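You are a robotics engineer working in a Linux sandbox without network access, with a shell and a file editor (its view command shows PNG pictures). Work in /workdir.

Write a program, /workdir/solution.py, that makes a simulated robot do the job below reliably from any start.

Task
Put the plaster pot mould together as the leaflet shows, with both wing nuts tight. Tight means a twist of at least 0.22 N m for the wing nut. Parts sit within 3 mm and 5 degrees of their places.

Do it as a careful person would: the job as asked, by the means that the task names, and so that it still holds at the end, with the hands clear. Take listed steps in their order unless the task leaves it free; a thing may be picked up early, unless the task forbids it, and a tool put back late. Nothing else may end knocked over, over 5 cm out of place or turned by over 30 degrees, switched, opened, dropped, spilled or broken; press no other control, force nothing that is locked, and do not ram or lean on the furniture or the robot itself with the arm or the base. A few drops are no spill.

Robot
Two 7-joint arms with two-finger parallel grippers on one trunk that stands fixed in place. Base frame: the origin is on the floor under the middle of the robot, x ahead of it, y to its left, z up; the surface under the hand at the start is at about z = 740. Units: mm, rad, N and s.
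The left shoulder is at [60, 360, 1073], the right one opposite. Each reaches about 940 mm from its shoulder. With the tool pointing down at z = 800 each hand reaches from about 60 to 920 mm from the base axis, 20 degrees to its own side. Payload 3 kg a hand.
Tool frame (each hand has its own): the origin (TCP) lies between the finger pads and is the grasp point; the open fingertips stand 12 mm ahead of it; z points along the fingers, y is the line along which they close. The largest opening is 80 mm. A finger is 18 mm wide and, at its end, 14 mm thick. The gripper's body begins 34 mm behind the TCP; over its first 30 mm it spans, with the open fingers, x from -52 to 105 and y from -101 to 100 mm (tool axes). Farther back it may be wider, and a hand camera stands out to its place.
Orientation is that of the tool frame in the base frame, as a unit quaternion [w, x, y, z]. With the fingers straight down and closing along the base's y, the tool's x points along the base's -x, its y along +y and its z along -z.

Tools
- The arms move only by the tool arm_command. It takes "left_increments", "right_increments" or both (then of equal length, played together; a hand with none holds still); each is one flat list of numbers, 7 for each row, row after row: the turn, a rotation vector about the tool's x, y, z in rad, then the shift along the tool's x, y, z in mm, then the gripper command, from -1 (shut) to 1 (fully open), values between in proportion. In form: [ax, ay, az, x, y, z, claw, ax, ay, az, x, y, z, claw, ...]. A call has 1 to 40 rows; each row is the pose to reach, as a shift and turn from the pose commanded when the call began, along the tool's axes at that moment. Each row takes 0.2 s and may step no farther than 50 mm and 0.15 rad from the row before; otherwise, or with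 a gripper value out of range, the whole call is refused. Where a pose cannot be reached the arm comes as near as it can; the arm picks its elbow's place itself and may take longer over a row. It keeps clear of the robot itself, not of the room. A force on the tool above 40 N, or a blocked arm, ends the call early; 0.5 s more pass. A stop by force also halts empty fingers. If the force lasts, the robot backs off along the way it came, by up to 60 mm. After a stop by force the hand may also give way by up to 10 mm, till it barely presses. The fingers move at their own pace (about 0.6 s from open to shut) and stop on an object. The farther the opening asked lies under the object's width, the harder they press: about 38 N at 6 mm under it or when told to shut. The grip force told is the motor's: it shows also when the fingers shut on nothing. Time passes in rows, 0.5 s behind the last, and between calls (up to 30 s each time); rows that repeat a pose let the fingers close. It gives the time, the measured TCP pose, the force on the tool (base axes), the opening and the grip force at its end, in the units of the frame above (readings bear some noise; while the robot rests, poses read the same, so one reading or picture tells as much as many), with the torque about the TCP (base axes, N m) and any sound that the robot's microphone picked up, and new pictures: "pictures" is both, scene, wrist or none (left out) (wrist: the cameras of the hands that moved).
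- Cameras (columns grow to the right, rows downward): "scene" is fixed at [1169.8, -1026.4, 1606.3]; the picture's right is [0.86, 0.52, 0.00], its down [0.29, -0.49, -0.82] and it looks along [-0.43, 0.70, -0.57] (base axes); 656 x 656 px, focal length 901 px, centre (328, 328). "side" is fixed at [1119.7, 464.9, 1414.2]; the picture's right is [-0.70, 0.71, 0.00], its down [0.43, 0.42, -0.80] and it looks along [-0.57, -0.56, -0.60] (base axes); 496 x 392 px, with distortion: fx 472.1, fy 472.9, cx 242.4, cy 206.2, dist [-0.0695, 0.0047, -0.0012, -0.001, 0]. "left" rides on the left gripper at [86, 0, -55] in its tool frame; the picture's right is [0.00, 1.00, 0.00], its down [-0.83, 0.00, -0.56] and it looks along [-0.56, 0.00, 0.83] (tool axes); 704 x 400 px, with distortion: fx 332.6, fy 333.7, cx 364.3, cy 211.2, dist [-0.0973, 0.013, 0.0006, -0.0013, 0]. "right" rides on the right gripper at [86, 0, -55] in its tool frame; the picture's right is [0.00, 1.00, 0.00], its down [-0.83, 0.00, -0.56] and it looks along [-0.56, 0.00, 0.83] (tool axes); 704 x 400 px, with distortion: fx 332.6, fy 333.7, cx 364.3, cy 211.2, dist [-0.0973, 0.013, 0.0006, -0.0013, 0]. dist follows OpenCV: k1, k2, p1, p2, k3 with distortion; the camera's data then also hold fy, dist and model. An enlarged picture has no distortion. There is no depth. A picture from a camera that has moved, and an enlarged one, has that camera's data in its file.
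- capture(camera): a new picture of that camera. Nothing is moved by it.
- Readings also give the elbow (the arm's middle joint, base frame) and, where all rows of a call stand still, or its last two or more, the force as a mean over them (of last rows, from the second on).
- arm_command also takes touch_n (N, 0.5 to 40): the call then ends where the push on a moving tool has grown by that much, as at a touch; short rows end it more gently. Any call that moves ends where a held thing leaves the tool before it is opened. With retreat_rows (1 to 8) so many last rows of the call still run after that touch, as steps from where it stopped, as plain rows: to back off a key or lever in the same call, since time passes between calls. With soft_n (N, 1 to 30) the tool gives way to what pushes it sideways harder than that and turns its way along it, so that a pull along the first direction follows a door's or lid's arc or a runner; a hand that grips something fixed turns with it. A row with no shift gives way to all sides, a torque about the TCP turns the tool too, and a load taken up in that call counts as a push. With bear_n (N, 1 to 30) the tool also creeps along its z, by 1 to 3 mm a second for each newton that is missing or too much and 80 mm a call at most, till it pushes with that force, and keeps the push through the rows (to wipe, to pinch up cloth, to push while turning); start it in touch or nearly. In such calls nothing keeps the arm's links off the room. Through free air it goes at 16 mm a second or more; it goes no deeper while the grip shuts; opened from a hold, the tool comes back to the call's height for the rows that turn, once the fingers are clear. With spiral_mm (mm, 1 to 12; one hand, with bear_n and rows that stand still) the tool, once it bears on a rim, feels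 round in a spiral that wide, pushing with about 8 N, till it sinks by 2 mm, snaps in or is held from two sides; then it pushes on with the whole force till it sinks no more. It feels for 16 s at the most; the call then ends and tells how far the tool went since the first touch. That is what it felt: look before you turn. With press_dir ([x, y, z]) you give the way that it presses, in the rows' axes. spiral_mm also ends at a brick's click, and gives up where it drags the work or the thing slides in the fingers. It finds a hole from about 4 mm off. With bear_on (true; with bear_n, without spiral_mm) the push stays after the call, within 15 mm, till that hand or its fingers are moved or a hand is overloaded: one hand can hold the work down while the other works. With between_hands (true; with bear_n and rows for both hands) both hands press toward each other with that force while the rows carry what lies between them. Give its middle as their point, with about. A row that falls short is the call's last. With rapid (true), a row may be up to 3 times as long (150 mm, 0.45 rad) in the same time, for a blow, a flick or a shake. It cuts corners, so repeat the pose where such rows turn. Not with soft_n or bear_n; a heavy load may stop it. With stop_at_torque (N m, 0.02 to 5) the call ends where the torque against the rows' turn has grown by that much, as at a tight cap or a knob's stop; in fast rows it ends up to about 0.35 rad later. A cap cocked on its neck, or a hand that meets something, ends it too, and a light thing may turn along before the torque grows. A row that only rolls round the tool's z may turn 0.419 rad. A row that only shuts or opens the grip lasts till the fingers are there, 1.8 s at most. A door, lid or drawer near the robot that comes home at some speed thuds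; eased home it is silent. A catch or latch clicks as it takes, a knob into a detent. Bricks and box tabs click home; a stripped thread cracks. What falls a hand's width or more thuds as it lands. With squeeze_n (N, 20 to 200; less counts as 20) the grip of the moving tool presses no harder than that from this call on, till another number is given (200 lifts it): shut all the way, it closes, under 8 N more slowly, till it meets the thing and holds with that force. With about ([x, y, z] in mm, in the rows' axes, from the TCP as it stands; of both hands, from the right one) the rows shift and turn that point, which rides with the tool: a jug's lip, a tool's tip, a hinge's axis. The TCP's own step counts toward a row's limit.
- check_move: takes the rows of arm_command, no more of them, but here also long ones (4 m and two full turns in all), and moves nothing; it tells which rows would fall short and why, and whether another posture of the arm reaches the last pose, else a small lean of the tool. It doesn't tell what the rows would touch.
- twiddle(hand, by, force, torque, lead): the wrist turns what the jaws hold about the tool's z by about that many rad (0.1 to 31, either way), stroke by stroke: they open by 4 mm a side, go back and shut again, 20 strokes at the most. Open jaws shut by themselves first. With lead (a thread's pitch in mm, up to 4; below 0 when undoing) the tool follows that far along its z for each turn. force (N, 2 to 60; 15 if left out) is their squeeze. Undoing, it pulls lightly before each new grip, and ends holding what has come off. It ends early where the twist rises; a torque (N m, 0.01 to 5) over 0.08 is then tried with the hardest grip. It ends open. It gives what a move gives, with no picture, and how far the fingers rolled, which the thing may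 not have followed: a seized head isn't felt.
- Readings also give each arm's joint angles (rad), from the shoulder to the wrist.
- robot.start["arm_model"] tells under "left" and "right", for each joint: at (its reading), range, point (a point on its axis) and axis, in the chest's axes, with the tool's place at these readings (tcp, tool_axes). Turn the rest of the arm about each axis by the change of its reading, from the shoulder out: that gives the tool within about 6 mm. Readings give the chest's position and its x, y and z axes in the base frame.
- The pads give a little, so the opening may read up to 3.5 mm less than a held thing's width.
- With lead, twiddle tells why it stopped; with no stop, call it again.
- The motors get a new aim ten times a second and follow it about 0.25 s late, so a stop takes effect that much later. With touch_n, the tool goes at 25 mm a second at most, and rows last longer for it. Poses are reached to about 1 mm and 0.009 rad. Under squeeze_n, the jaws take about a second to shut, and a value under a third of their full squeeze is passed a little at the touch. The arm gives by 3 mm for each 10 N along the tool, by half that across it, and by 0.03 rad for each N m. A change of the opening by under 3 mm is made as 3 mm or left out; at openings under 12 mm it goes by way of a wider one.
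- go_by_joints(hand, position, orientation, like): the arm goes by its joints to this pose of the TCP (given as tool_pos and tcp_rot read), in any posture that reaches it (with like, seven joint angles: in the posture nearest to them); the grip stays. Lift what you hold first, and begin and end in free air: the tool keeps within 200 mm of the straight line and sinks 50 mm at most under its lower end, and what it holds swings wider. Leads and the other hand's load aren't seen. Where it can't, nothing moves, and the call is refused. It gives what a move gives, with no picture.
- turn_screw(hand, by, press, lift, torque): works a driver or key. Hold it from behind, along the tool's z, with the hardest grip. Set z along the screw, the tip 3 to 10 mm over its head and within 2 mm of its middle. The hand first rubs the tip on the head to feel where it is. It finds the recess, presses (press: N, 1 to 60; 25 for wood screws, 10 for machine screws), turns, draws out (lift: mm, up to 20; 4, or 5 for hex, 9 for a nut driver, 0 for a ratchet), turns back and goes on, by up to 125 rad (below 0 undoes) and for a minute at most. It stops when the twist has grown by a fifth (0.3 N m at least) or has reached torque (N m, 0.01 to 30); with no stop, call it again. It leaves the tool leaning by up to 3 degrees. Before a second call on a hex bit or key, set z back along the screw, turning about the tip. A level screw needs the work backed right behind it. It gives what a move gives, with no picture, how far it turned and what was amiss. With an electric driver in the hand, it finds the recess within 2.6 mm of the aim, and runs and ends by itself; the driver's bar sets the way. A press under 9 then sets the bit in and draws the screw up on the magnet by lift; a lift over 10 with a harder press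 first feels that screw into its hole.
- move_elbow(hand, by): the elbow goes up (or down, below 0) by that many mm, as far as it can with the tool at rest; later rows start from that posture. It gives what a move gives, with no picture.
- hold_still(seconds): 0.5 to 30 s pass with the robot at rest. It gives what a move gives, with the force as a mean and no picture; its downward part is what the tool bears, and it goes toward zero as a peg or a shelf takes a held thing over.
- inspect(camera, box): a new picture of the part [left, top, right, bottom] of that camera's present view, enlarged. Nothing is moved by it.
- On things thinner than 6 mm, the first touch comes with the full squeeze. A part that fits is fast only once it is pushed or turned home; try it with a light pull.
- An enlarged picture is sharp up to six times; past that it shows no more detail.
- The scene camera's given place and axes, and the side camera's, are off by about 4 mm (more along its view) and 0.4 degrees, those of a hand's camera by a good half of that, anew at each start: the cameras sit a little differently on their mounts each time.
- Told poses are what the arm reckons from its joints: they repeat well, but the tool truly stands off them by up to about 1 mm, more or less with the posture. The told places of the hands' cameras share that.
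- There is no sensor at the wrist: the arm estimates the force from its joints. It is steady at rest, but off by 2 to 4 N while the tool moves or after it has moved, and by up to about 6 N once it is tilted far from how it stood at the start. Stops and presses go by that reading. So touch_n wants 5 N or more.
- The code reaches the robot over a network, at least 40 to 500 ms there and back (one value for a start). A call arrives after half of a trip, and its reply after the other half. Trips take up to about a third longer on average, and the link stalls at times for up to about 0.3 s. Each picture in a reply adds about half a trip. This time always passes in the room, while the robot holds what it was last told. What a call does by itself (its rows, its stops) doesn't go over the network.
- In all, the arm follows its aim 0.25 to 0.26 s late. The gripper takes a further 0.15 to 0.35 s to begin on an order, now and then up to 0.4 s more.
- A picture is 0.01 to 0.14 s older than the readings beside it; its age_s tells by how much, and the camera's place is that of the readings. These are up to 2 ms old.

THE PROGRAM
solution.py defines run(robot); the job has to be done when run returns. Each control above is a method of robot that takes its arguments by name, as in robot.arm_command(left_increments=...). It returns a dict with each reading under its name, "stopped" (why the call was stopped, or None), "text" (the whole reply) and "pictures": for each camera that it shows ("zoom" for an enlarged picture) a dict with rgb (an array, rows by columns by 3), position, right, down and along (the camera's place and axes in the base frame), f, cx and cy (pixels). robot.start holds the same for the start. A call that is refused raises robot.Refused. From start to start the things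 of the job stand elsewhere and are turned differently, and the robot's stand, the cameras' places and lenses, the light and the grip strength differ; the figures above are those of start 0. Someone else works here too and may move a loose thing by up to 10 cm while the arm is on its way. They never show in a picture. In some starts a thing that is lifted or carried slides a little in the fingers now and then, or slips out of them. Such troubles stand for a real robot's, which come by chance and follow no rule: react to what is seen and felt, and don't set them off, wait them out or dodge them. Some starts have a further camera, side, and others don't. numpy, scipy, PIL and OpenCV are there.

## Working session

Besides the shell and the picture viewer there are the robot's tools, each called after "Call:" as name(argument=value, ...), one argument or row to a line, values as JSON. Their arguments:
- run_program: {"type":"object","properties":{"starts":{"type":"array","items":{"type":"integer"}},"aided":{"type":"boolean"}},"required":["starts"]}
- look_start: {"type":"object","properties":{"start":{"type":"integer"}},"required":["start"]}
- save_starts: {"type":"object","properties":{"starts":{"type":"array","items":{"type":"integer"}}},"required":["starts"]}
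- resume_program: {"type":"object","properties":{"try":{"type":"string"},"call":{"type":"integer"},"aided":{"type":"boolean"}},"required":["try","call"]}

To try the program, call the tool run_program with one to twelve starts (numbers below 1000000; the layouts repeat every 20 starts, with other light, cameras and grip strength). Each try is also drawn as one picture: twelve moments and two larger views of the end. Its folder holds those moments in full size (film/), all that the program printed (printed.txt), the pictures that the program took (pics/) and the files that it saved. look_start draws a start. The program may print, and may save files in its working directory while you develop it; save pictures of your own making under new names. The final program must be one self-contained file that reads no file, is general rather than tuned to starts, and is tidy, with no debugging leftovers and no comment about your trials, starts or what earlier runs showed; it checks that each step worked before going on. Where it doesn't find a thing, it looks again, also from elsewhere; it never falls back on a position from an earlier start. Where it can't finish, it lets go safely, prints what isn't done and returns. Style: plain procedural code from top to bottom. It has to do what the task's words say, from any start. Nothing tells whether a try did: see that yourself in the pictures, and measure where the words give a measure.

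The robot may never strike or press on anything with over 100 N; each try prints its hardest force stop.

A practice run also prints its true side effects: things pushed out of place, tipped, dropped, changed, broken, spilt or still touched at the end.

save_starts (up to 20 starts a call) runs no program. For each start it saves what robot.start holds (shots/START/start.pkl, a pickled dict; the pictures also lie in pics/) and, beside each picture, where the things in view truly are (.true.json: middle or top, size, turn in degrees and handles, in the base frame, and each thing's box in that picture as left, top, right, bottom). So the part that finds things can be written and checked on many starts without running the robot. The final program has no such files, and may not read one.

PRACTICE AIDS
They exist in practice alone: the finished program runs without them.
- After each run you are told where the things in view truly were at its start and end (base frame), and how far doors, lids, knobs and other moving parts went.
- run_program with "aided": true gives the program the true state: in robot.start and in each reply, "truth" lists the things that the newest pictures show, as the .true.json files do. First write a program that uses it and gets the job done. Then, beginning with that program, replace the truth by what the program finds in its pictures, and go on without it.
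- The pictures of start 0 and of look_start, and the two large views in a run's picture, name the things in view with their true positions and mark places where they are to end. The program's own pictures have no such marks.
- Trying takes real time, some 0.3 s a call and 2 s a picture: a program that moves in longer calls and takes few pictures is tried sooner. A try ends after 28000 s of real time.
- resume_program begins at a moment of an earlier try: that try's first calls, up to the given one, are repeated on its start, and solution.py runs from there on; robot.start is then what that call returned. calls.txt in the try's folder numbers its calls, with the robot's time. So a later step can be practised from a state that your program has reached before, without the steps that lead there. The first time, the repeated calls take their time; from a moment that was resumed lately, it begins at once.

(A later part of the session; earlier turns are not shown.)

Call:
run_program(
  starts=[60,61,62,63,64,65,66,67,68,69,70,73],
  aided=true,
)

```text
start 60: the program ran to its end; ended at 1056 s after 500 calls; force stops 0; side effects: none; picture: runs/053_start60/film.png
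truly, at the start (base frame, mm): mould base middle [640.0, -78.0, 794.0], turned -5.0 degrees; plaster foot piece middle [593.0, -438.0, 763.0], turned -101.0 degrees; drain pin middle [487.0, -309.0, 764.0], turned 93.0 degrees; plaster side piece middle [476.0, -396.0, 774.0], turned 59.0 degrees; drain pin middle [548.0, -211.0, 746.0], turned 6.0 degrees; plaster side piece middle [760.0, 119.0, 754.0], turned 94.0 degrees; pouring plate middle [515.0, 160.0, 767.0], turned 90.0 degrees; wing nut middle [609.0, 124.0, 760.0], turned -103.0 degrees; wing nut middle [593.0, 232.0, 760.0], turned 133.0 degrees; ware board middle [590.0, 160.0, 750.0], turned 90.0 degrees; leaflet middle [344.0, -80.0, 873.0], turned 90.0 degrees; ware board middle [601.0, -340.0, 752.0], turned 95.0 degrees; tea towel middle [617.0, 454.0, 758.0], its own corners [[624.0, 440.0, 741.0], [670.0, 546.0, 745.0], [662.0, 539.0, 754.0], [509.0, 378.0, 741.0]], 30% lying open
truly, at the end (base frame, mm): mould base middle [639.0, -79.0, 794.0], turned -5.0 degrees; plaster foot piece middle [639.0, -79.0, 774.0], turned 175.0 degrees; drain pin middle [615.0, -77.0, 785.0], turned -24.0 degrees; plaster side piece middle [640.0, -65.0, 808.0], turned -5.0 degrees; drain pin middle [663.0, -81.0, 785.0], turned 28.0 degrees; plaster side piece middle [637.0, -94.0, 808.0], turned 175.0 degrees; pouring plate middle [639.0, -80.0, 834.0], turned 175.0 degrees; wing nut middle [719.0, -87.0, 851.0], turned -3.0 degrees; wing nut middle [560.0, -72.0, 851.0], turned -173.0 degrees; tea towel middle [617.0, 454.0, 758.0], its own corners [[624.0, 440.0, 741.0], [670.0, 546.0, 745.0], [662.0, 539.0, 754.0], [509.0, 378.0, 741.0]], 30% lying open; ware board middle [601.0, -340.0, 752.0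], turned 95.0 degrees; leaflet middle [421.0, 830.0, 873.0], turned 90.0 degrees
truly, parts that move: pink mailer left inner wall turns from 90 (shut) to 0 (open) degrees: 0 at the start, 0 to 0 on the way, 0 at the end; pink mailer left lid wing turns from 90 (shut) to 0 (open) degrees: 0 at the start, 0 to 0 on the way, 0 at the end; pink mailer left wall top turns from 90 (shut) to 0 (open) degrees: 0 at the start, 0 to 0 on the way, 0 at the end; pink mailer left back ear turns from 90 (shut) to 0 (open) degrees: 0 at the start, 0 to 0 on the way, 0 at the end
The mould is put together and both wing nuts are tight.

start 61: the program ran to its end; ended at 850 s after 453 calls; force stops 0; side effects: none; picture: runs/053_start61/film.png
truly, at the start (base frame, mm): mould base middle [630.0, 0.0, 794.0], turned 89.0 degrees; plaster foot piece middle [595.0, -240.0, 763.0], turned 89.0 degrees; drain pin middle [637.0, -361.0, 755.0], turned -99.0 degrees; plaster side piece middle [488.0, -269.0, 775.0], turned -100.0 degrees; drain pin middle [714.0, -332.0, 755.0], turned 25.0 degrees; plaster side piece middle [611.0, 288.0, 775.0], turned 98.0 degrees; pouring plate middle [531.0, 277.0, 767.0], turned 98.0 degrees; wing nut middle [674.0, 215.0, 760.0], turned -156.0 degrees; wing nut middle [667.0, 275.0, 760.0], turned -109.0 degrees; ware board middle [606.0, 288.0, 750.0], turned 98.0 degrees; ware board middle [590.0, -240.0, 752.0], turned 89.0 degrees; leaflet middle [316.0, -41.0, 873.0], turned 91.0 degrees; tea towel middle [617.0, 554.0, 758.0], its own corners [[624.0, 541.0, 741.0], [670.0, 646.0, 745.0], [661.0, 639.0, 754.0], [509.0, 478.0, 741.0]], 30% lying open
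truly, at the end (base frame, mm): mould base middle [630.0, -1.0, 794.0], turned 89.0 degrees; plaster foot piece middle [630.0, -1.0, 774.0], turned 89.0 degrees; drain pin middle [630.0, -25.0, 785.0], turned 32.0 degrees; plaster side piece middle [645.0, -2.0, 808.0], turned -91.0 degrees; drain pin middle [631.0, 23.0, 785.0], turned 122.0 degrees; plaster side piece middle [615.0, -2.0, 808.0], turned 89.0 degrees; pouring plate middle [630.0, -2.0, 834.0], turned 90.0 degrees; wing nut middle [629.0, -81.0, 851.0], turned 173.0 degrees; wing nut middle [631.0, 79.0, 851.0], turned 33.0 degrees; tea towel middle [617.0, 554.0, 758.0], its own corners [[624.0, 541.0, 741.0], [670.0, 646.0, 745.0], [661.0, 639.0, 754.0], [509.0, 478.0, 741.0]], 30% lying open; ware board middle [606.0, 288.0, 750.0], turned 98.0 degrees; ware board middle [590.0, -240.0, 752.0], turned 89.0 degrees
The mould is put together and both wing nuts are tight.

start 62: the program ran to its end; ended at 1408 s after 589 calls; force stops 0; side effects: none; picture: runs/053_start62/film.png
truly, at the start (base frame, mm): mould base middle [631.0, 170.0, 794.0], turned 14.0 degrees; plaster foot piece middle [698.0, 391.0, 763.0], turned -88.0 degrees; drain pin middle [571.0, 296.0, 746.0], turned 80.0 degrees; plaster side piece middle [825.0, 478.0, 774.0], turned -115.0 degrees; drain pin middle [654.0, 471.0, 764.0], turned 62.0 degrees; plaster side piece middle [673.0, -47.0, 775.0], turned 53.0 degrees; pouring plate middle [774.0, -108.0, 767.0], turned -92.0 degrees; wing nut middle [620.0, -237.0, 748.0], turned 0.0 degrees; wing nut middle [554.0, -114.0, 748.0], turned 86.0 degrees; ware board middle [699.0, -105.0, 750.0], turned -92.0 degrees; ware board middle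 [703.0, 391.0, 752.0], turned -88.0 degrees
truly, at the end (base frame, mm): mould base middle [630.0, 171.0, 794.0], turned 14.0 degrees; plaster foot piece middle [630.0, 171.0, 774.0], turned -166.0 degrees; drain pin middle [654.0, 177.0, 785.0], turned 94.0 degrees; plaster side piece middle [627.0, 185.0, 808.0], turned 14.0 degrees; drain pin middle [607.0, 165.0, 785.0], turned 139.0 degrees; plaster side piece middle [634.0, 157.0, 808.0], turned -166.0 degrees; pouring plate middle [631.0, 171.0, 834.0], turned -166.0 degrees; wing nut middle [708.0, 190.0, 851.0], turned -131.0 degrees; wing nut middle [553.0, 152.0, 851.0], turned -162.0 degrees; pink mailer left inner wall middle [460.0, -593.0, 741.0], turned to 0.0 degrees (shut 90.0, open 0.0); pink mailer left wall top middle [460.0, -628.0, 741.0], turned to 0.0 degrees (shut 90.0, open 0.0); pink mailer left outer wall middle [460.0, -664.0, 741.0], turned to -0.0 degrees (shut 90.0, open 0.0); pink mailer left back ear middle [545.0, -676.0, 741.0], turned to 0.0 degrees (shut 90.0, open 0.0); pink mailer left front ear middle [374.0, -676.0, 741.0], turned to -0.0 degrees (shut 90.0, open 0.0); tea towel middle [683.0, -404.0, 758.0], its own corners [[676.0, -391.0, 741.0], [630.0, -496.0, 745.0], [639.0, -489.0, 754.0], [791.0, -328.0, 741.0]], 30% lying open; pink mailer left lid wing middle [631.0, -684.0, 741.0], turned to 0.0 degrees (shut 90.0, open 0.0)
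truly, parts that move: pink mailer left inner wall turns from 90 (shut) to 0 (open) degrees: 0 at the start, 0 to 0 on the way, 0 at the end; pink mailer left lid wing turns from 90 (shut) to 0 (open) degrees: 0 at the start, 0 to 0 on the way, 0 at the end; pink mailer left wall top turns from 90 (shut) to 0 (open) degrees: 0 at the start, 0 to 0 on the way, 0 at the end; pink mailer left outer wall turns from 90 (shut) to 0 (open) degrees: -0 at the start, -0 to -0 on the way, -0 at the end; pink mailer left back ear turns from 90 (shut) to 0 (open) degrees: 0 at the start, 0 to 0 on the way, 0 at the end; pink mailer left front ear turns from 90 (shut) to 0 (open) degrees: -0 at the start, -0 to -0 on the way, -0 at the end
Trying again: the foot slipped out of the fingers.
Trying again: the nut slipped out of the fingers.
Trying again: the hand met something on its way.
The mould is put together and both wing nuts are tight.

start 63: the program ran to its end; ended at 1007 s after 476 calls; force stops 0; side effects: none; picture: runs/053_start63/film.png
truly, at the start (base frame, mm): mould base middle [643.0, 30.0, 794.0], turned 20.0 degrees; plaster foot piece middle [657.0, 287.0, 763.0], turned -87.0 degrees; drain pin middle [646.0, 416.0, 746.0], turned -170.0 degrees; plaster side piece middle [536.0, 207.0, 774.0], turned 125.0 degrees; drain pin middle [717.0, 196.0, 764.0], turned -127.0 degrees; plaster side piece middle [612.0, -189.0, 775.0], turned 47.0 degrees; pouring plate middle [722.0, -222.0, 767.0], turned -91.0 degrees; wing nut middle [532.0, -240.0, 760.0], turned 169.0 degrees; wing nut middle [573.0, -353.0, 748.0], turned -179.0 degrees; ware board middle [662.0, 287.0, 752.0], turned -87.0 degrees; ware board middle [647.0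, -221.0, 750.0], turned -91.0 degrees; tea towel middle [633.0, -504.0, 758.0], its own corners [[626.0, -490.0, 741.0], [580.0, -596.0, 745.0], [589.0, -589.0, 754.0], [742.0, -428.0, 741.0]], 30% lying open; leaflet middle [913.0, 71.0, 873.0], turned -91.0 degrees
truly, at the end (base frame, mm): mould base middle [642.0, 31.0, 794.0], turned 20.0 degrees; plaster foot piece middle [642.0, 30.0, 774.0], turned 20.0 degrees; drain pin middle [664.0, 38.0, 785.0], turned -59.0 degrees; plaster side piece middle [637.0, 44.0, 808.0], turned 20.0 degrees; drain pin middle [619.0, 22.0, 785.0], turned -67.0 degrees; plaster side piece middle [647.0, 16.0, 808.0], turned -160.0 degrees; pouring plate middle [641.0, 31.0, 834.0], turned -160.0 degrees; wing nut middle [566.0, 3.0, 851.0], turned -25.0 degrees; wing nut middle [717.0, 58.0, 851.0], turned -159.0 degrees; tea towel middle [633.0, -504.0, 758.0], its own corners [[626.0, -490.0, 741.0], [580.0, -596.0, 745.0], [589.0, -589.0, 754.0], [742.0, -428.0, 741.0]], 30% lying open; pink mailer left inner wall middle [410.0, -693.0, 741.0], turned to 0.0 degrees (shut 90.0, open 0.0); pink mailer left wall top middle [410.0, -728.0, 741.0], turned to 0.0 degrees (shut 90.0, open 0.0); pink mailer left outer wall middle [410.0, -764.0, 741.0], turned to -0.0 degrees (shut 90.0, open 0.0); pink mailer left back ear middle [495.0, -776.0, 741.0], turned to 0.0 degrees (shut 90.0, open 0.0); ware board middle [663.0, 287.0, 752.0], turned -87.0 degrees
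truly, parts that move: pink mailer left inner wall turns from 90 (shut) to 0 (open) degrees: 0 at the start, 0 to 0 on the way, 0 at the end; pink mailer left wall top turns from 90 (shut) to 0 (open) degrees: 0 at the start, 0 to 0 on the way, 0 at the end; pink mailer left outer wall turns from 90 (shut) to 0 (open) degrees: -0 at the start, -0 to -0 on the way, -0 at the end; pink mailer left back ear turns from 90 (shut) to 0 (open) degrees: 0 at the start, 0 to 0 on the way, 0 at the end; pink mailer left lid wing turns from 90 (shut) to 0 (open) degrees: 0 at the start, 0 to 0 on the way, 0 at the end
The mould is put together and both wing nuts are tight.

start 64: the program ran to its end; ended at 1048 s after 530 calls; force stops 0; side effects: none; picture: runs/053_start64/film.png
truly, at the start (base frame, mm): mould base middle [656.0, 71.0, 794.0], turned 11.0 degrees; plaster foot piece middle [649.0, 396.0, 763.0], turned -47.0 degrees; drain pin middle [554.0, 365.0, 764.0], turned 10.0 degrees; plaster side piece middle [762.0, 374.0, 775.0], turned -113.0 degrees; drain pin middle [529.0, 256.0, 755.0], turned -146.0 degrees; plaster side piece middle [574.0, -246.0, 775.0], turned -9.0 degrees; pouring plate middle [722.0, -170.0, 767.0], turned -78.0 degrees; wing nut middle [575.0, -134.0, 760.0], turned 106.0 degrees; wing nut middle [616.0, -347.0, 751.0], turned 83.0 degrees; ware board middle [648.0, -185.0, 750.0], turned -78.0 degrees; leaflet middle [924.0, -20.0, 873.0], turned -92.0 degrees; ware board middle [660.0, 300.0, 752.0], turned -90.0 degrees; tea towel middle [633.0, -504.0, 758.0], its own corners [[626.0, -491.0, 741.0], [580.0, -596.0, 745.0], [589.0, -589.0, 754.0], [741.0, -428.0, 741.0]], 30% lying open
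truly, at the end (base frame, mm): mould base middle [656.0, 69.0, 794.0], turned 10.0 degrees; plaster foot piece middle [656.0, 70.0, 774.0], turned 9.0 degrees; drain pin middle [633.0, 66.0, 785.0], turned 123.0 degrees; plaster side piece middle [658.0, 55.0, 808.0], turned -171.0 degrees; drain pin middle [680.0, 74.0, 785.0], turned -162.0 degrees; plaster side piece middle [653.0, 84.0, 808.0], turned 9.0 degrees; pouring plate middle [656.0, 69.0, 834.0], turned -170.0 degrees; wing nut middle [735.0, 83.0, 851.0], turned -147.0 degrees; wing nut middle [578.0, 56.0, 851.0], turned -154.0 degrees; tea towel middle [633.0, -504.0, 758.0], its own corners [[626.0, -491.0, 741.0], [580.0, -596.0, 745.0], [589.0, -589.0, 754.0], [741.0, -428.0, 741.0]], 30% lying open; pink mailer left inner wall middle [410.0, -693.0, 741.0], turned to 0.0 degrees (shut 90.0, open 0.0); pink mailer left wall top middle [410.0, -728.0, 741.0], turned to 0.0 degrees (shut 90.0, open 0.0); ware board middle [660.0, 300.0, 752.0], turned -90.0 degrees; pink mailer left outer wall middle [410.0, -764.0, 741.0], turned to -0.0 degrees (shut 90.0, open 0.0); pink mailer left back ear middle [495.0, -776.0, 741.0], turned to 0.0 degrees (shut 90.0, open 0.0)
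truly, parts that move: pink mailer left inner wall turns from 90 (shut) to 0 (open) degrees: 0 at the start, 0 to 0 on the way, 0 at the end; pink mailer left outer wall turns from 90 (shut) to 0 (open) degrees: -0 at the start, -0 to -0 on the way, -0 at the end; pink mailer left lid wing turns from 90 (shut) to 0 (open) degrees: 0 at the start, 0 to 0 on the way, 0 at the end; pink mailer left wall top turns from 90 (shut) to 0 (open) degrees: 0 at the start, 0 to 0 on the way, 0 at the end; pink mailer left back ear turns from 90 (shut) to 0 (open) degrees: 0 at the start, 0 to 0 on the way, 0 at the end
Trying again: the nut slipped out of the fingers.
Trying again: the nut is no longer where it was.
The mould is put together and both wing nuts are tight.

start 65: the program ran to its end; ended at 1028 s after 507 calls; force stops 0; side effects: none; picture: runs/053_start65/film.png
truly, at the start (base frame, mm): mould base middle [650.0, 60.0, 794.0], turned -37.0 degrees; plaster foot piece middle [655.0, 300.0, 763.0], turned -90.0 degrees; drain pin middle [541.0, 337.0, 764.0], turned -172.0 degrees; plaster side piece middle [757.0, 290.0, 775.0], turned -100.0 degrees; drain pin middle [608.0, 390.0, 764.0], turned 58.0 degrees; plaster side piece middle [552.0, -301.0, 775.0], turned -117.0 degrees; pouring plate middle [734.0, -203.0, 767.0], turned -91.0 degrees; wing nut middle [653.0, -188.0, 760.0], turned -105.0 degrees; wing nut middle [708.0, -345.0, 751.0], turned 145.0 degrees; ware board middle [659.0, -201.0, 750.0], turned -91.0 degrees; ware board middle [660.0, 300.0, 752.0], turned -90.0 degrees; tea towel middle [633.0, -504.0, 758.0], its own corners [[626.0, -491.0, 741.0], [580.0, -596.0, 745.0], [589.0, -589.0, 754.0],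 [741.0, -428.0, 741.0]], 30% lying open; leaflet middle [928.0, 2.0, 873.0], turned -88.0 degrees
truly, at the end (base frame, mm): mould base middle [651.0, 60.0, 794.0], turned -37.0 degrees; plaster foot piece middle [651.0, 60.0, 774.0], turned -37.0 degrees; drain pin middle [670.0, 45.0, 785.0], turned -88.0 degrees; plaster side piece middle [642.0, 48.0, 808.0], turned 143.0 degrees; drain pin middle [632.0, 74.0, 785.0], turned 57.0 degrees; plaster side piece middle [660.0, 71.0, 808.0], turned -37.0 degrees; pouring plate middle [651.0, 60.0, 834.0], turned -37.0 degrees; wing nut middle [587.0, 109.0, 851.0], turned 7.0 degrees; wing nut middle [714.0, 12.0, 851.0], turned -180.0 degrees; tea towel middle [633.0, -504.0, 758.0], its own corners [[626.0, -491.0, 741.0], [580.0, -596.0, 745.0], [589.0, -589.0, 754.0], [741.0, -428.0, 741.0]], 30% lying open; pink mailer left inner wall middle [410.0, -693.0, 741.0], turned to 0.0 degrees (shut 90.0, open 0.0); pink mailer left wall top middle [410.0, -728.0, 741.0], turned to 0.0 degrees (shut 90.0, open 0.0); ware board middle [660.0, 300.0, 752.0], turned -90.0 degrees; pink mailer left outer wall middle [410.0, -764.0, 741.0], turned to -0.0 degrees (shut 90.0, open 0.0); pink mailer left back ear middle [495.0, -776.0, 741.0], turned to 0.0 degrees (shut 90.0, open 0.0)
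truly, parts that move: pink mailer left inner wall turns from 90 (shut) to 0 (open) degrees: 0 at the start, 0 to 0 on the way, 0 at the end; pink mailer left back ear turns from 90 (shut) to 0 (open) degrees: 0 at the start, 0 to 0 on the way, 0 at the end; pink mailer left lid wing turns from 90 (shut) to 0 (open) degrees: 0 at the start, 0 to 0 on the way, 0 at the end; pink mailer left wall top turns from 90 (shut) to 0 (open) degrees: 0 at the start, 0 to 0 on the way, 0 at the end; pink mailer left outer wall turns from 90 (shut) to 0 (open) degrees: -0 at the start, -0 to -0 on the way, -0 at the end
Trying again: the side is no longer where it was.
The mould is put together and both wing nuts are tight.

start 66: the program ran to its end; ended at 2328 s after 945 calls; force stops 0; side effects: none; picture: runs/053_start66/film.png
truly, at the start (base frame, mm): mould base middle [649.0, 134.0, 794.0], turned 14.0 degrees; plaster foot piece middle [704.0, 404.0, 763.0], turned -87.0 degrees; drain pin middle [585.0, 487.0, 764.0], turned -14.0 degrees; plaster side piece middle [790.0, 348.0, 775.0], turned -104.0 degrees; drain pin middle [787.0, 507.0, 764.0], turned 12.0 degrees; plaster side piece middle [598.0, -133.0, 775.0], turned 5.0 degrees; pouring plate middle [785.0, -110.0, 767.0], turned -90.0 degrees; wing nut middle [565.0, -206.0, 748.0], turned -91.0 degrees; wing nut middle [640.0, -214.0, 760.0], turned -132.0 degrees; ware board middle [709.0, 404.0, 752.0], turned -87.0 degrees; ware board middle [710.0, -110.0, 750.0], turned -90.0 degrees
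truly, at the end (base frame, mm): mould base middle [651.0, 131.0, 794.0], turned 11.0 degrees; plaster foot piece middle [651.0, 131.0, 774.0], turned 11.0 degrees; drain pin middle [674.0, 135.0, 785.0], turned -45.0 degrees; plaster side piece middle [654.0, 116.0, 808.0], turned -169.0 degrees; drain pin middle [627.0, 126.0, 785.0], turned 18.0 degrees; plaster side piece middle [648.0, 145.0, 808.0], turned 11.0 degrees; pouring plate middle [651.0, 130.0, 834.0], turned -169.0 degrees; wing nut middle [729.0, 146.0, 851.0], turned -152.0 degrees; wing nut middle [572.0, 116.0, 851.0], turned -125.0 degrees; pink mailer left inner wall middle [460.0, -593.0, 741.0], turned to 0.0 degrees (shut 90.0, open 0.0); pink mailer left wall top middle [460.0, -628.0, 741.0], turned to 0.0 degrees (shut 90.0, open 0.0); pink mailer left outer wall middle [460.0, -664.0, 741.0], turned to -0.0 degrees (shut 90.0, open 0.0); pink mailer left back ear middle [545.0, -676.0, 741.0], turned to 0.0 degrees (shut 90.0, open 0.0); pink mailer left front ear middle [375.0, -676.0, 741.0], turned to -0.0 degrees (shut 90.0, open 0.0); tea towel middle [683.0, -404.0, 758.0], its own corners [[676.0, -390.0, 741.0], [630.0, -496.0, 745.0], [639.0, -489.0, 754.0], [791.0, -328.0, 741.0]], 30% lying open; pink mailer left lid wing middle [631.0, -684.0, 741.0], turned to 0.0 degrees (shut 90.0, open 0.0)
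truly, parts that move: pink mailer left inner wall turns from 90 (shut) to 0 (open) degrees: 0 at the start, 0 to 0 on the way, 0 at the end; pink mailer left wall top turns from 90 (shut) to 0 (open) degrees: 0 at the start, 0 to 0 on the way, 0 at the end; pink mailer left outer wall turns from 90 (shut) to 0 (open) degrees: -0 at the start, -0 to -0 on the way, -0 at the end; pink mailer left back ear turns from 90 (shut) to 0 (open) degrees: 0 at the start, 0 to 0 on the way, 0 at the end; pink mailer left front ear turns from 90 (shut) to 0 (open) degrees: -0 at the start, -0 to -0 on the way, -0 at the end; pink mailer left lid wing turns from 90 (shut) to 0 (open) degrees: 0 at the start, 0 to 0 on the way, 0 at the end
A pin has left its place.
The mould is put together and both wing nuts are tight.

start 67: the program ran to its end; ended at 2106 s after 1055 calls; force stops 1, the hardest at 40 N; side effects: none; picture: runs/053_start67/film.png
truly, at the start (base frame, mm): mould base middle [668.0, 85.0, 794.0], turned -21.0 degrees; plaster foot piece middle [705.0, 356.0, 763.0], turned -87.0 degrees; drain pin middle [622.0, 413.0, 764.0], turned -29.0 degrees; plaster side piece middle [785.0, 360.0, 775.0], turned 93.0 degrees; drain pin middle [791.0, 457.0, 764.0], turned -145.0 degrees; plaster side piece middle [679.0, -115.0, 775.0], turned -46.0 degrees; pouring plate middle [785.0, -160.0, 767.0], turned -90.0 degrees; wing nut middle [638.0, -268.0, 760.0], turned 136.0 degrees; wing nut middle [559.0, -150.0, 747.0], turned 71.0 degrees; ware board middle [710.0, 356.0, 752.0], turned -87.0 degrees; ware board middle [710.0, -160.0, 750.0], turned -90.0 degrees
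truly, at the end (base frame, mm): mould base middle [668.0, 84.0, 794.0], turned -23.0 degrees; plaster foot piece middle [668.0, 83.0, 774.0], turned -23.0 degrees; drain pin middle [691.0, 74.0, 785.0], turned -105.0 degrees; plaster side piece middle [674.0, 97.0, 808.0], turned -23.0 degrees; drain pin middle [646.0, 93.0, 785.0], turned -69.0 degrees; plaster side piece middle [663.0, 70.0, 808.0], turned 157.0 degrees; pouring plate middle [669.0, 84.0, 834.0], turned -23.0 degrees; wing nut middle [595.0, 115.0, 851.0], turned -143.0 degrees; wing nut middle [742.0, 52.0, 851.0], turned 23.0 degrees; pink mailer left inner wall middle [460.0, -643.0, 741.0], turned to 0.0 degrees (shut 90.0, open 0.0); pink mailer left wall top middle [460.0, -678.0, 741.0], turned to 0.0 degrees (shut 90.0, open 0.0); tea towel middle [683.0, -454.0, 758.0], its own corners [[676.0, -440.0, 741.0], [630.0, -546.0, 745.0], [639.0, -539.0, 754.0], [792.0, -378.0, 741.0]], 30% lying open; pink mailer left outer wall middle [460.0, -714.0, 741.0], turned to -0.0 degrees (shut 90.0, open 0.0); pink mailer left back ear middle [545.0, -726.0, 741.0], turned to 0.0 degrees (shut 90.0, open 0.0); pink mailer left front ear middle [375.0, -726.0, 741.0], turned to -0.0 degrees (shut 90.0, open 0.0); ware board middle [710.0, 356.0, 752.0], turned -87.0 degrees
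truly, parts that move: pink mailer left inner wall turns from 90 (shut) to 0 (open) degrees: 0 at the start, 0 to 0 on the way, 0 at the end; pink mailer left wall top turns from 90 (shut) to 0 (open) degrees: 0 at the start, 0 to 0 on the way, 0 at the end; pink mailer left outer wall turns from 90 (shut) to 0 (open) degrees: -0 at the start, -0 to -0 on the way, -0 at the end; pink mailer left back ear turns from 90 (shut) to 0 (open) degrees: 0 at the start, 0 to 0 on the way, 0 at the end; pink mailer left front ear turns from 90 (shut) to 0 (open) degrees: -0 at the start, -0 to -0 on the way, -0 at the end; pink mailer left lid wing turns from 90 (shut) to 0 (open) degrees: 0 at the start, 0 to 0 on the way, 0 at the end
Trying again: the side is no longer where it was.
Trying again: the fingers missed the nut.
A pin has left its place.
The mould is put together and both wing nuts are tight.

start 68: the program ran to its end; ended at 1043 s after 478 calls; force stops 0; side effects: none; picture: runs/053_start68/film.png
truly, at the start (base frame, mm): mould base middle [741.0, 43.0, 794.0], turned -161.0 degrees; plaster foot piece middle [748.0, 308.0, 763.0], turned -88.0 degrees; drain pin middle [640.0, 236.0, 764.0], turned -131.0 degrees; plaster side piece middle [828.0, 311.0, 775.0], turned 92.0 degrees; drain pin middle [627.0, 336.0, 755.0], turned 165.0 degrees; plaster side piece middle [706.0, -145.0, 775.0], turned 86.0 degrees; pouring plate middle [823.0, -215.0, 767.0], turned -94.0 degrees; wing nut middle [648.0, -133.0, 760.0], turned -17.0 degrees; wing nut middle [654.0, -301.0, 760.0], turned -111.0 degrees; ware board middle [753.0, 308.0, 752.0], turned -88.0 degrees; ware board middle [749.0, -210.0, 750.0], turned -94.0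 degrees
truly, at the end (base frame, mm): mould base middle [701.0, 29.0, 794.0], turned -161.0 degrees; plaster foot piece middle [701.0, 29.0, 774.0], turned 19.0 degrees; drain pin middle [724.0, 37.0, 785.0], turned -128.0 degrees; plaster side piece middle [706.0, 15.0, 808.0], turned -161.0 degrees; drain pin middle [678.0, 22.0, 785.0], turned -180.0 degrees; plaster side piece middle [696.0, 43.0, 808.0], turned 19.0 degrees; pouring plate middle [701.0, 29.0, 834.0], turned -161.0 degrees; wing nut middle [625.0, 3.0, 851.0], turned 167.0 degrees; wing nut middle [776.0, 55.0, 851.0], turned 58.0 degrees; pink mailer left inner wall middle [510.0, -693.0, 741.0], turned to 0.0 degrees (shut 90.0, open 0.0); pink mailer left wall top middle [510.0, -728.0, 741.0], turned to 0.0 degrees (shut 90.0, open 0.0); tea towel middle [733.0, -504.0, 758.0], its own corners [[726.0, -490.0, 741.0], [680.0, -596.0, 745.0], [689.0, -589.0, 754.0], [842.0, -428.0, 741.0]], 30% lying open; pink mailer left outer wall middle [510.0, -764.0, 741.0], turned to -0.0 degrees (shut 90.0, open 0.0); pink mailer left front ear middle [425.0, -776.0, 741.0], turned to -0.0 degrees (shut 90.0, open 0.0)
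truly, parts that move: pink mailer left inner wall turns from 90 (shut) to 0 (open) degrees: 0 at the start, 0 to 0 on the way, 0 at the end; pink mailer left wall top turns from 90 (shut) to 0 (open) degrees: 0 at the start, 0 to 0 on the way, 0 at the end; pink mailer left outer wall turns from 90 (shut) to 0 (open) degrees: -0 at the start, -0 to -0 on the way, -0 at the end; pink mailer left front ear turns from 90 (shut) to 0 (open) degrees: -0 at the start, -0 to -0 on the way, -0 at the end
The mould is put together and both wing nuts are tight.

start 69: the program ran to its end; ended at 923 s after 439 calls; force stops 0; side effects: none; picture: runs/053_start69/film.png
truly, at the start (base frame, mm): mould base middle [610.0, 20.0, 794.0], turned 151.0 degrees; plaster foot piece middle [657.0, 289.0, 763.0], turned -93.0 degrees; drain pin middle [562.0, 370.0, 764.0], turned 82.0 degrees; plaster side piece middle [742.0, 257.0, 775.0], turned -102.0 degrees; drain pin middle [556.0, 239.0, 764.0], turned -164.0 degrees; plaster side piece middle [645.0, -229.0, 775.0], turned -92.0 degrees; pouring plate middle [725.0, -231.0, 767.0], turned -92.0 degrees; wing nut middle [586.0, -255.0, 760.0], turned -10.0 degrees; wing nut middle [529.0, -328.0, 760.0], turned 49.0 degrees; ware board middle [650.0, -229.0, 750.0], turned -92.0 degrees; ware board middle [662.0, 289.0, 752.0], turned -93.0 degrees; tea towel middle [633.0, -504.0, 758.0], its own corners [[626.0, -490.0, 741.0], [580.0, -596.0, 745.0], [589.0, -589.0, 754.0], [742.0, -428.0, 741.0]], 30% lying open
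truly, at the end (base frame, mm): mould base middle [607.0, 15.0, 794.0], turned 145.0 degrees; plaster foot piece middle [607.0, 15.0, 774.0], turned 146.0 degrees; drain pin middle [587.0, 29.0, 785.0], turned 158.0 degrees; plaster side piece middle [615.0, 27.0, 808.0], turned -34.0 degrees; drain pin middle [627.0, 2.0, 785.0], turned 156.0 degrees; plaster side piece middle [599.0, 4.0, 808.0], turned 146.0 degrees; pouring plate middle [607.0, 15.0, 834.0], turned -34.0 degrees; wing nut middle [541.0, 61.0, 851.0], turned -155.0 degrees; wing nut middle [673.0, -30.0, 851.0], turned 168.0 degrees; tea towel middle [633.0, -504.0, 758.0], its own corners [[626.0, -490.0, 741.0], [580.0, -596.0, 745.0], [589.0, -589.0, 754.0], [742.0, -428.0, 741.0]], 30% lying open; pink mailer left inner wall middle [410.0, -693.0, 741.0], turned to 0.0 degrees (shut 90.0, open 0.0); pink mailer left wall top middle [410.0, -728.0, 741.0], turned to 0.0 degrees (shut 90.0, open 0.0); pink mailer left outer wall middle [410.0, -764.0, 741.0], turned to -0.0 degrees (shut 90.0, open 0.0); ware board middle [662.0, 289.0, 752.0], turned -93.0 degrees; pink mailer left back ear middle [495.0, -776.0, 741.0], turned to 0.0 degrees (shut 90.0, open 0.0)
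truly, parts that move: pink mailer left inner wall turns from 90 (shut) to 0 (open) degrees: 0 at the start, 0 to 0 on the way, 0 at the end; pink mailer left wall top turns from 90 (shut) to 0 (open) degrees: 0 at the start, 0 to 0 on the way, 0 at the end; pink mailer left outer wall turns from 90 (shut) to 0 (open) degrees: -0 at the start, -0 to -0 on the way, -0 at the end; pink mailer left back ear turns from 90 (shut) to 0 (open) degrees: 0 at the start, 0 to 0 on the way, 0 at the end
The mould is put together and both wing nuts are tight.

start 70: the program ran to its end; ended at 1180 s after 551 calls; force stops 0; side effects: none; picture: runs/053_start70/film.png
truly, at the start (base frame, mm): mould base middle [707.0, 32.0, 794.0], turned -5.0 degrees; plaster foot piece middle [835.0, 356.0, 761.0], turned -101.0 degrees; drain pin middle [735.0, 396.0, 755.0], turned 166.0 degrees; plaster side piece middle [796.0, 187.0, 775.0], turned -82.0 degrees; drain pin middle [689.0, 373.0, 764.0], turned -51.0 degrees; plaster side piece middle [701.0, -224.0, 775.0], turned -88.0 degrees; pouring plate middle [781.0, -221.0, 767.0], turned -88.0 degrees; wing nut middle [625.0, -217.0, 760.0], turned 4.0 degrees; wing nut middle [665.0, -306.0, 760.0], turned 98.0 degrees; ware board middle [706.0, -224.0, 750.0], turned -88.0 degrees; ware board middle [703.0, 292.0, 752.0], turned -93.0 degrees
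truly, at the end (base frame, mm): mould base middle [675.0, 35.0, 794.0], turned -6.0 degrees; plaster foot piece middle [675.0, 36.0, 774.0], turned 174.0 degrees; drain pin middle [700.0, 33.0, 785.0], turned 126.0 degrees; plaster side piece middle [677.0, 50.0, 808.0], turned -6.0 degrees; drain pin middle [652.0, 38.0, 785.0], turned -45.0 degrees; plaster side piece middle [674.0, 21.0, 808.0], turned 174.0 degrees; pouring plate middle [675.0, 35.0, 834.0], turned 174.0 degrees; wing nut middle [596.0, 43.0, 851.0], turned 163.0 degrees; wing nut middle [755.0, 27.0, 851.0], turned -148.0 degrees; tea towel middle [683.0, -504.0, 758.0], its own corners [[676.0, -490.0, 741.0], [630.0, -596.0, 745.0], [639.0, -589.0, 754.0], [792.0, -428.0, 741.0]], 30% lying open; pink mailer left inner wall middle [460.0, -693.0, 741.0], turned to 0.0 degrees (shut 90.0, open 0.0); pink mailer left wall top middle [460.0, -728.0, 741.0], turned to 0.0 degrees (shut 90.0, open 0.0); pink mailer left outer wall middle [460.0, -764.0, 741.0], turned to -0.0 degrees (shut 90.0, open 0.0)
truly, parts that move: pink mailer left inner wall turns from 90 (shut) to 0 (open) degrees: 0 at the start, 0 to 0 on the way, 0 at the end; pink mailer left wall top turns from 90 (shut) to 0 (open) degrees: 0 at the start, 0 to 0 on the way, 0 at the end; pink mailer left outer wall turns from 90 (shut) to 0 (open) degrees: -0 at the start, -0 to -0 on the way, -0 at the end
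Trying again: the pin slipped out of the fingers.
Trying again: the plate slipped out of the fingers.
The mould is put together and both wing nuts are tight.

start 73: the program ran to its end; ended at 1018 s after 499 calls; force stops 0; side effects: none; picture: runs/053_start73/film.png
truly, at the start (base frame, mm): mould base middle [600.0, -9.0, 794.0], turned -15.0 degrees; plaster foot piece middle [536.0, -168.0, 763.0], turned -177.0 degrees; drain pin middle [676.0, -172.0, 764.0], turned -122.0 degrees; plaster side piece middle [489.0, -288.0, 775.0], turned 44.0 degrees; drain pin middle [567.0, -304.0, 764.0], turned -146.0 degrees; plaster side piece middle [606.0, 379.0, 774.0], turned 107.0 degrees; pouring plate middle [515.0, 260.0, 767.0], turned 90.0 degrees; wing nut middle [457.0, 327.0, 754.0], turned 96.0 degrees; wing nut middle [646.0, 250.0, 760.0], turned 16.0 degrees; ware board middle [590.0, 260.0, 750.0], turned 90.0 degrees; leaflet middle [342.0, 53.0, 873.0], turned 93.0 degrees; ware board middle [590.0, -250.0, 752.0], turned 90.0 degrees; tea towel middle [617.0, 554.0, 758.0], its own corners [[624.0, 540.0, 741.0], [670.0, 646.0, 745.0], [662.0, 639.0, 754.0], [509.0, 478.0, 741.0]], 30% lying open
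truly, at the end (base frame, mm): mould base middle [599.0, -8.0, 794.0], turned -15.0 degrees; plaster foot piece middle [599.0, -8.0, 774.0], turned 165.0 degrees; drain pin middle [622.0, -14.0, 785.0], turned -5.0 degrees; plaster side piece middle [595.0, -22.0, 808.0], turned 165.0 degrees; drain pin middle [575.0, -2.0, 785.0], turned 149.0 degrees; plaster side piece middle [602.0, 6.0, 808.0], turned -15.0 degrees; pouring plate middle [599.0, -8.0, 834.0], turned 165.0 degrees; wing nut middle [676.0, -29.0, 851.0], turned -152.0 degrees; wing nut middle [522.0, 13.0, 851.0], turned 0.0 degrees; tea towel middle [617.0, 554.0, 758.0], its own corners [[624.0, 540.0, 741.0], [670.0, 646.0, 745.0], [662.0, 639.0, 754.0], [509.0, 478.0, 741.0]], 30% lying open; ware board middle [590.0, 260.0, 750.0], turned 90.0 degrees; ware board middle [590.0, -250.0, 752.0], turned 90.0 degrees
Trying again: the hand met something on its way.
The mould is put together and both wing nuts are tight.
```

```bash
cd /workdir; for s in 66 67; do echo == $s; grep -n "TRUE.*pin\|>>>\| drop \|checkpoint" runs/053_start$s/log.txt | cut -c1-170 | head -60; done
```

```text
== 66
17:16 t106 checkpoint advance calls 36
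33:29 t175 checkpoint check_mould calls 64
36:32 t181 checkpoint advance calls 67
41:   TRUE t211 pin+1 (626.0, 128.0, 870.0, 2) rel [ 22.9   0.2 130.7]
44:   TRUE t216 pin+1 (625.0, 128.0, 803.0, 0) rel [23.9  0.3 64. ]
48:   TRUE t229 pin+1 (626.0, 128.0, 785.0, 0) rel [22.9  0.5 46.3]
52:45 t234 checkpoint advance calls 94
57:   TRUE t264 pin-1 (672.0, 139.0, 869.0, 1) rel [-24.2   0.8 130.4]
60:   TRUE t270 pin-1 (672.0, 140.0, 804.0, 1) rel [-25.2  -0.3  64.5]
64:   TRUE t282 pin-1 (672.0, 140.0, 785.0, 0) rel [-24.4  -0.4  45.9]
68:58 t287 checkpoint check_mould calls 120
72:62 t292 checkpoint advance calls 124
88:75 t352 checkpoint advance calls 150
104:88 t404 checkpoint check_mould calls 176
110:94 t410 checkpoint advance calls 182
129:110 t488 checkpoint check_mould calls 218
134:115 t494 checkpoint screw_on calls 223
141:122 t545 checkpoint screw_on calls 245
146:127 t574 elbow p [570.8 113.3 896.5] F [-0.6 -0.3 -0.3] Tz 0.06 gap 16.8 drop 27.51 q [ 0.17 0.8 0.73 1.57 -0.61 1.01 -2.56]
154:133 t586 drop nut [570.81 114.01 846.69] yaw 29.3 lean 0.2 p [570.8 113.9 862.5] F [0.2 1.8 3.6] Tz 0.04 gap 16.8 off [-0.04 -0.03 0.79]
181:158 t693 checkpoint screw_on calls 297
188:165 t747 checkpoint screw_on calls 318
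199:174 t789 drop nut [725.11 153.66 846.34] yaw -120.6 lean 0.1 p [724.5 152.9 862.3] F [-1.4 -1. 0.1] Tz -0.06 gap 17.2 off [-0.09 0. 0.29]
202:   TRUE t800 pin+1 (624.0, 125.0, 792.0, 20) rel [25.1  3.  53.4]
225:   TRUE t898 pin+1 (624.0, 125.0, 792.0, 18) rel [25.1  3.4 52.7]
229:200 t902 checkpoint check_mould calls 372
242:>>> A pin has left its place.
243:213 t944 checkpoint put_aside calls 394
256:   TRUE t1008 pin+1 (624.0, 125.0, 791.0, 16) rel [25.7  2.4 52.7]
266:   TRUE t1037 pin+1 (625.0, 126.0, 791.0, 14) rel [24.3  1.8 52.8]
270:   TRUE t1046 pin+1 (625.0, 129.0, 785.0, 0) rel [23.5 -1.4 46.7]
297:263 t1137 checkpoint put_aside calls 463
299:265 t1146 checkpoint put_aside calls 467
354:319 t1352 checkpoint put_aside calls 542
356:321 t1361 checkpoint put_aside calls 546
363:328 t1406 checkpoint put_aside calls 566
365:330 t1414 checkpoint put_aside calls 570
372:337 t1455 checkpoint put_aside calls 589
374:339 t1467 checkpoint put_aside calls 593
381:346 t1511 checkpoint put_aside calls 613
383:348 t1519 checkpoint advance calls 617
389:354 t1541 checkpoint check_mould calls 625
393:358 t1545 checkpoint advance calls 629
409:371 t1609 checkpoint advance calls 659
425:384 t1670 checkpoint check_mould calls 686
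431:390 t1675 checkpoint advance calls 692
446:403 t1734 checkpoint check_mould calls 716
451:408 t1739 checkpoint screw_on calls 721
462:417 t1788 drop nut [570.12 114.71 846.63] yaw 59.1 lean 0.4 p [570.2 114.3 862. ] F [-1.2 0.2 4.5] Tz 0.09 gap 16.8 off [-0.31 -0.08 0.1 ]
489:442 t1894 checkpoint screw_on calls 772
500:451 t1938 drop nut [725.32 153.04 846.61] yaw 59.1 lean 0.1 p [725.2 152.5 862.3] F [-4.6 0.3 2.8] Tz 0.08 gap 16.8 off [-0.51 -0.23 0.55]
528:477 t2052 checkpoint check_mould calls 828
533:482 t2056 checkpoint tighten_both calls 833
620:   TRUE t2299 pin+1 (626.0, 127.0, 785.0, 0) rel [24.1  0.3 46.3]
627:   TRUE t2308 pin-1 (674.0, 135.0, 785.0, 0) rel [-24.7   3.5  46.4]
635:574 t2312 checkpoint check_mould calls 939
640:>>> The mould is put together and both wing nuts are tight.
== 67
17:16 t88 checkpoint advance calls 36
33:29 t142 checkpoint check_mould calls 65
36:32 t147 checkpoint advance calls 68
41:   TRUE t170 pin+1 (647.0, 92.0, 870.0, 1) rel [ 22.5   0.7 130.4]
44:   TRUE t172 pin+1 (645.0, 93.0, 803.0, 0) rel [24.   0.3 63.7]
51:   TRUE t193 pin+1 (646.0, 93.0, 785.0, 0) rel [22.9 -0.  45.9]
55:48 t197 checkpoint advance calls 101
60:   TRUE t221 pin-1 (691.0, 76.0, 869.0, 1) rel [-24.3   0.1 130.2]
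63:   TRUE t224 pin-1 (691.0, 76.0, 803.0, 1) rel [-24.    0.1  63.8]
70:   TRUE t240 pin-1 (690.0, 77.0, 785.0, 0) rel [-23.2  -0.5  45.9]
74:64 t244 checkpoint check_mould calls 131
78:68 t249 checkpoint advance calls 135
82:>>> Trying again: the side is no longer where it was.
83:72 t265 checkpoint advance calls 143
90:79 t346 elbow p [ 781.3 -247.9 934.9] F [-0.2 -1.1 0.4] Tz 0.02 gap 80.0 drop 28.91 q [-0.42 0.86 0.77 1.39 -0.52 1.1 -1.17]
110:96 t388 checkpoint advance calls 202
126:109 t442 checkpoint check_mould calls 230
132:115 t447 checkpoint advance calls 236
147:128 t500 checkpoint check_mould calls 263
152:133 t505 checkpoint screw_on calls 268
157:138 t530 elbow p [593.2 111.6 895.3] F [-0.8 -1.7 -0.3] Tz 0.09 gap 17.0 drop 33.85 q [ 0.14 0.88 0.78 1.48 -0.66 1.07 -2.77]
165:144 t539 drop nut [592.82 111.66 845.84] yaw 40.1 lean 0.1 p [593.5 112.3 861.1] F [-1.1 0. 1.1] Tz 0.05 gap 17.0 off [-0.2 0.05 -0.43]
168:   TRUE t548 pin-1 (689.0, 73.0, 791.0, 14) rel [-23.3   3.1  52.1]
170:   TRUE t548 pin+1 (648.0, 93.0, 792.0, 19) rel [22.1 -1.5 53.1]
175:   TRUE t556 pin-1 (690.0, 70.0, 792.0, 24) rel [-26.1   4.8  53.3]
176:   TRUE t556 pin+1 (645.0, 92.0, 785.0, 0) rel [23.7 -0.2 46.2]
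195:167 t631 checkpoint screw_on calls 319
200:>>> Trying again: the fingers missed the nut.
201:172 t658 checkpoint screw_on calls 332
205:176 t684 elbow p [ 556.5 -149.5 800.5] F [-0.3 0. 2.3] Tz 0.06 gap 63.0 drop 30.83 q [ 1.25 0.63 -0.73 2.26 0.81 0.4 0.2 ]
211:182 t709 checkpoint screw_on calls 359
219:190 t741 checkpoint screw_on calls 381
230:199 t787 drop nut [742.78 56.1 846.87] yaw -125.6 lean 0.1 p [742.5 56.1 862.8] F [0.7 0. 5. ] Tz 0.08 gap 16.8 off [ 0.11 -0.13 0.44]
258:225 t887 checkpoint check_mould calls 438
271:>>> A pin has left its place.
272:238 t918 checkpoint put_aside calls 460
329:294 t1087 checkpoint put_aside calls 540
331:296 t1094 checkpoint put_aside calls 544
388:352 t1270 checkpoint put_aside calls 621
390:354 t1278 checkpoint put_aside calls 625
397:361 t1311 checkpoint put_aside calls 644
399:363 t1321 checkpoint put_aside calls 648
404:   TRUE t1345 pin-1 (690.0, 71.0, 792.0, 21) rel [-25.3   6.   52.8]
407:370 t1353 checkpoint put_aside calls 667
409:372 t1361 checkpoint put_aside calls 671
417:380 t1396 checkpoint put_aside calls 692
419:382 t1405 checkpoint advance calls 696
425:   TRUE t1436 pin-1 (691.0, 78.0, 871.0, 1) rel [-24.   -0.7 131.9]
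428:   TRUE t1438 pin-1 (691.0, 75.0, 804.0, 1) rel [-24.7   0.1  65.2]
432:   TRUE t1450 pin-1 (690.0, 76.0, 785.0, 0) rel [-23.6  -0.5  46.4]
436:396 t1454 checkpoint check_mould calls 721
440:400 t1457 checkpoint advance calls 725
456:413 t1502 checkpoint advance calls 752
459:416 t1520 elbow p [717.2 347.3 839. ] F [0.1 0.6 1.9] Tz 0.03 gap 34.6 drop 25.61 q [ 0.61 0.77 -0.66 1.76 0.6 0.83 -0.34]
474:428 t1551 checkpoint check_mould calls 780
480:434 t1556 checkpoint advance calls 786
495:447 t1601 checkpoint check_mould calls 812
500:452 t1607 checkpoint screw_on calls 817
513:463 t1644 drop nut [593.77 113.15 846.82] yaw 54.3 lean 0.1 p [593.3 112.1 861.9] F [0.8 1.1 3.6] Tz 0.04 gap 17.0 off [0.11 0.11 0.45]
540:488 t1737 checkpoint screw_on calls 872
```

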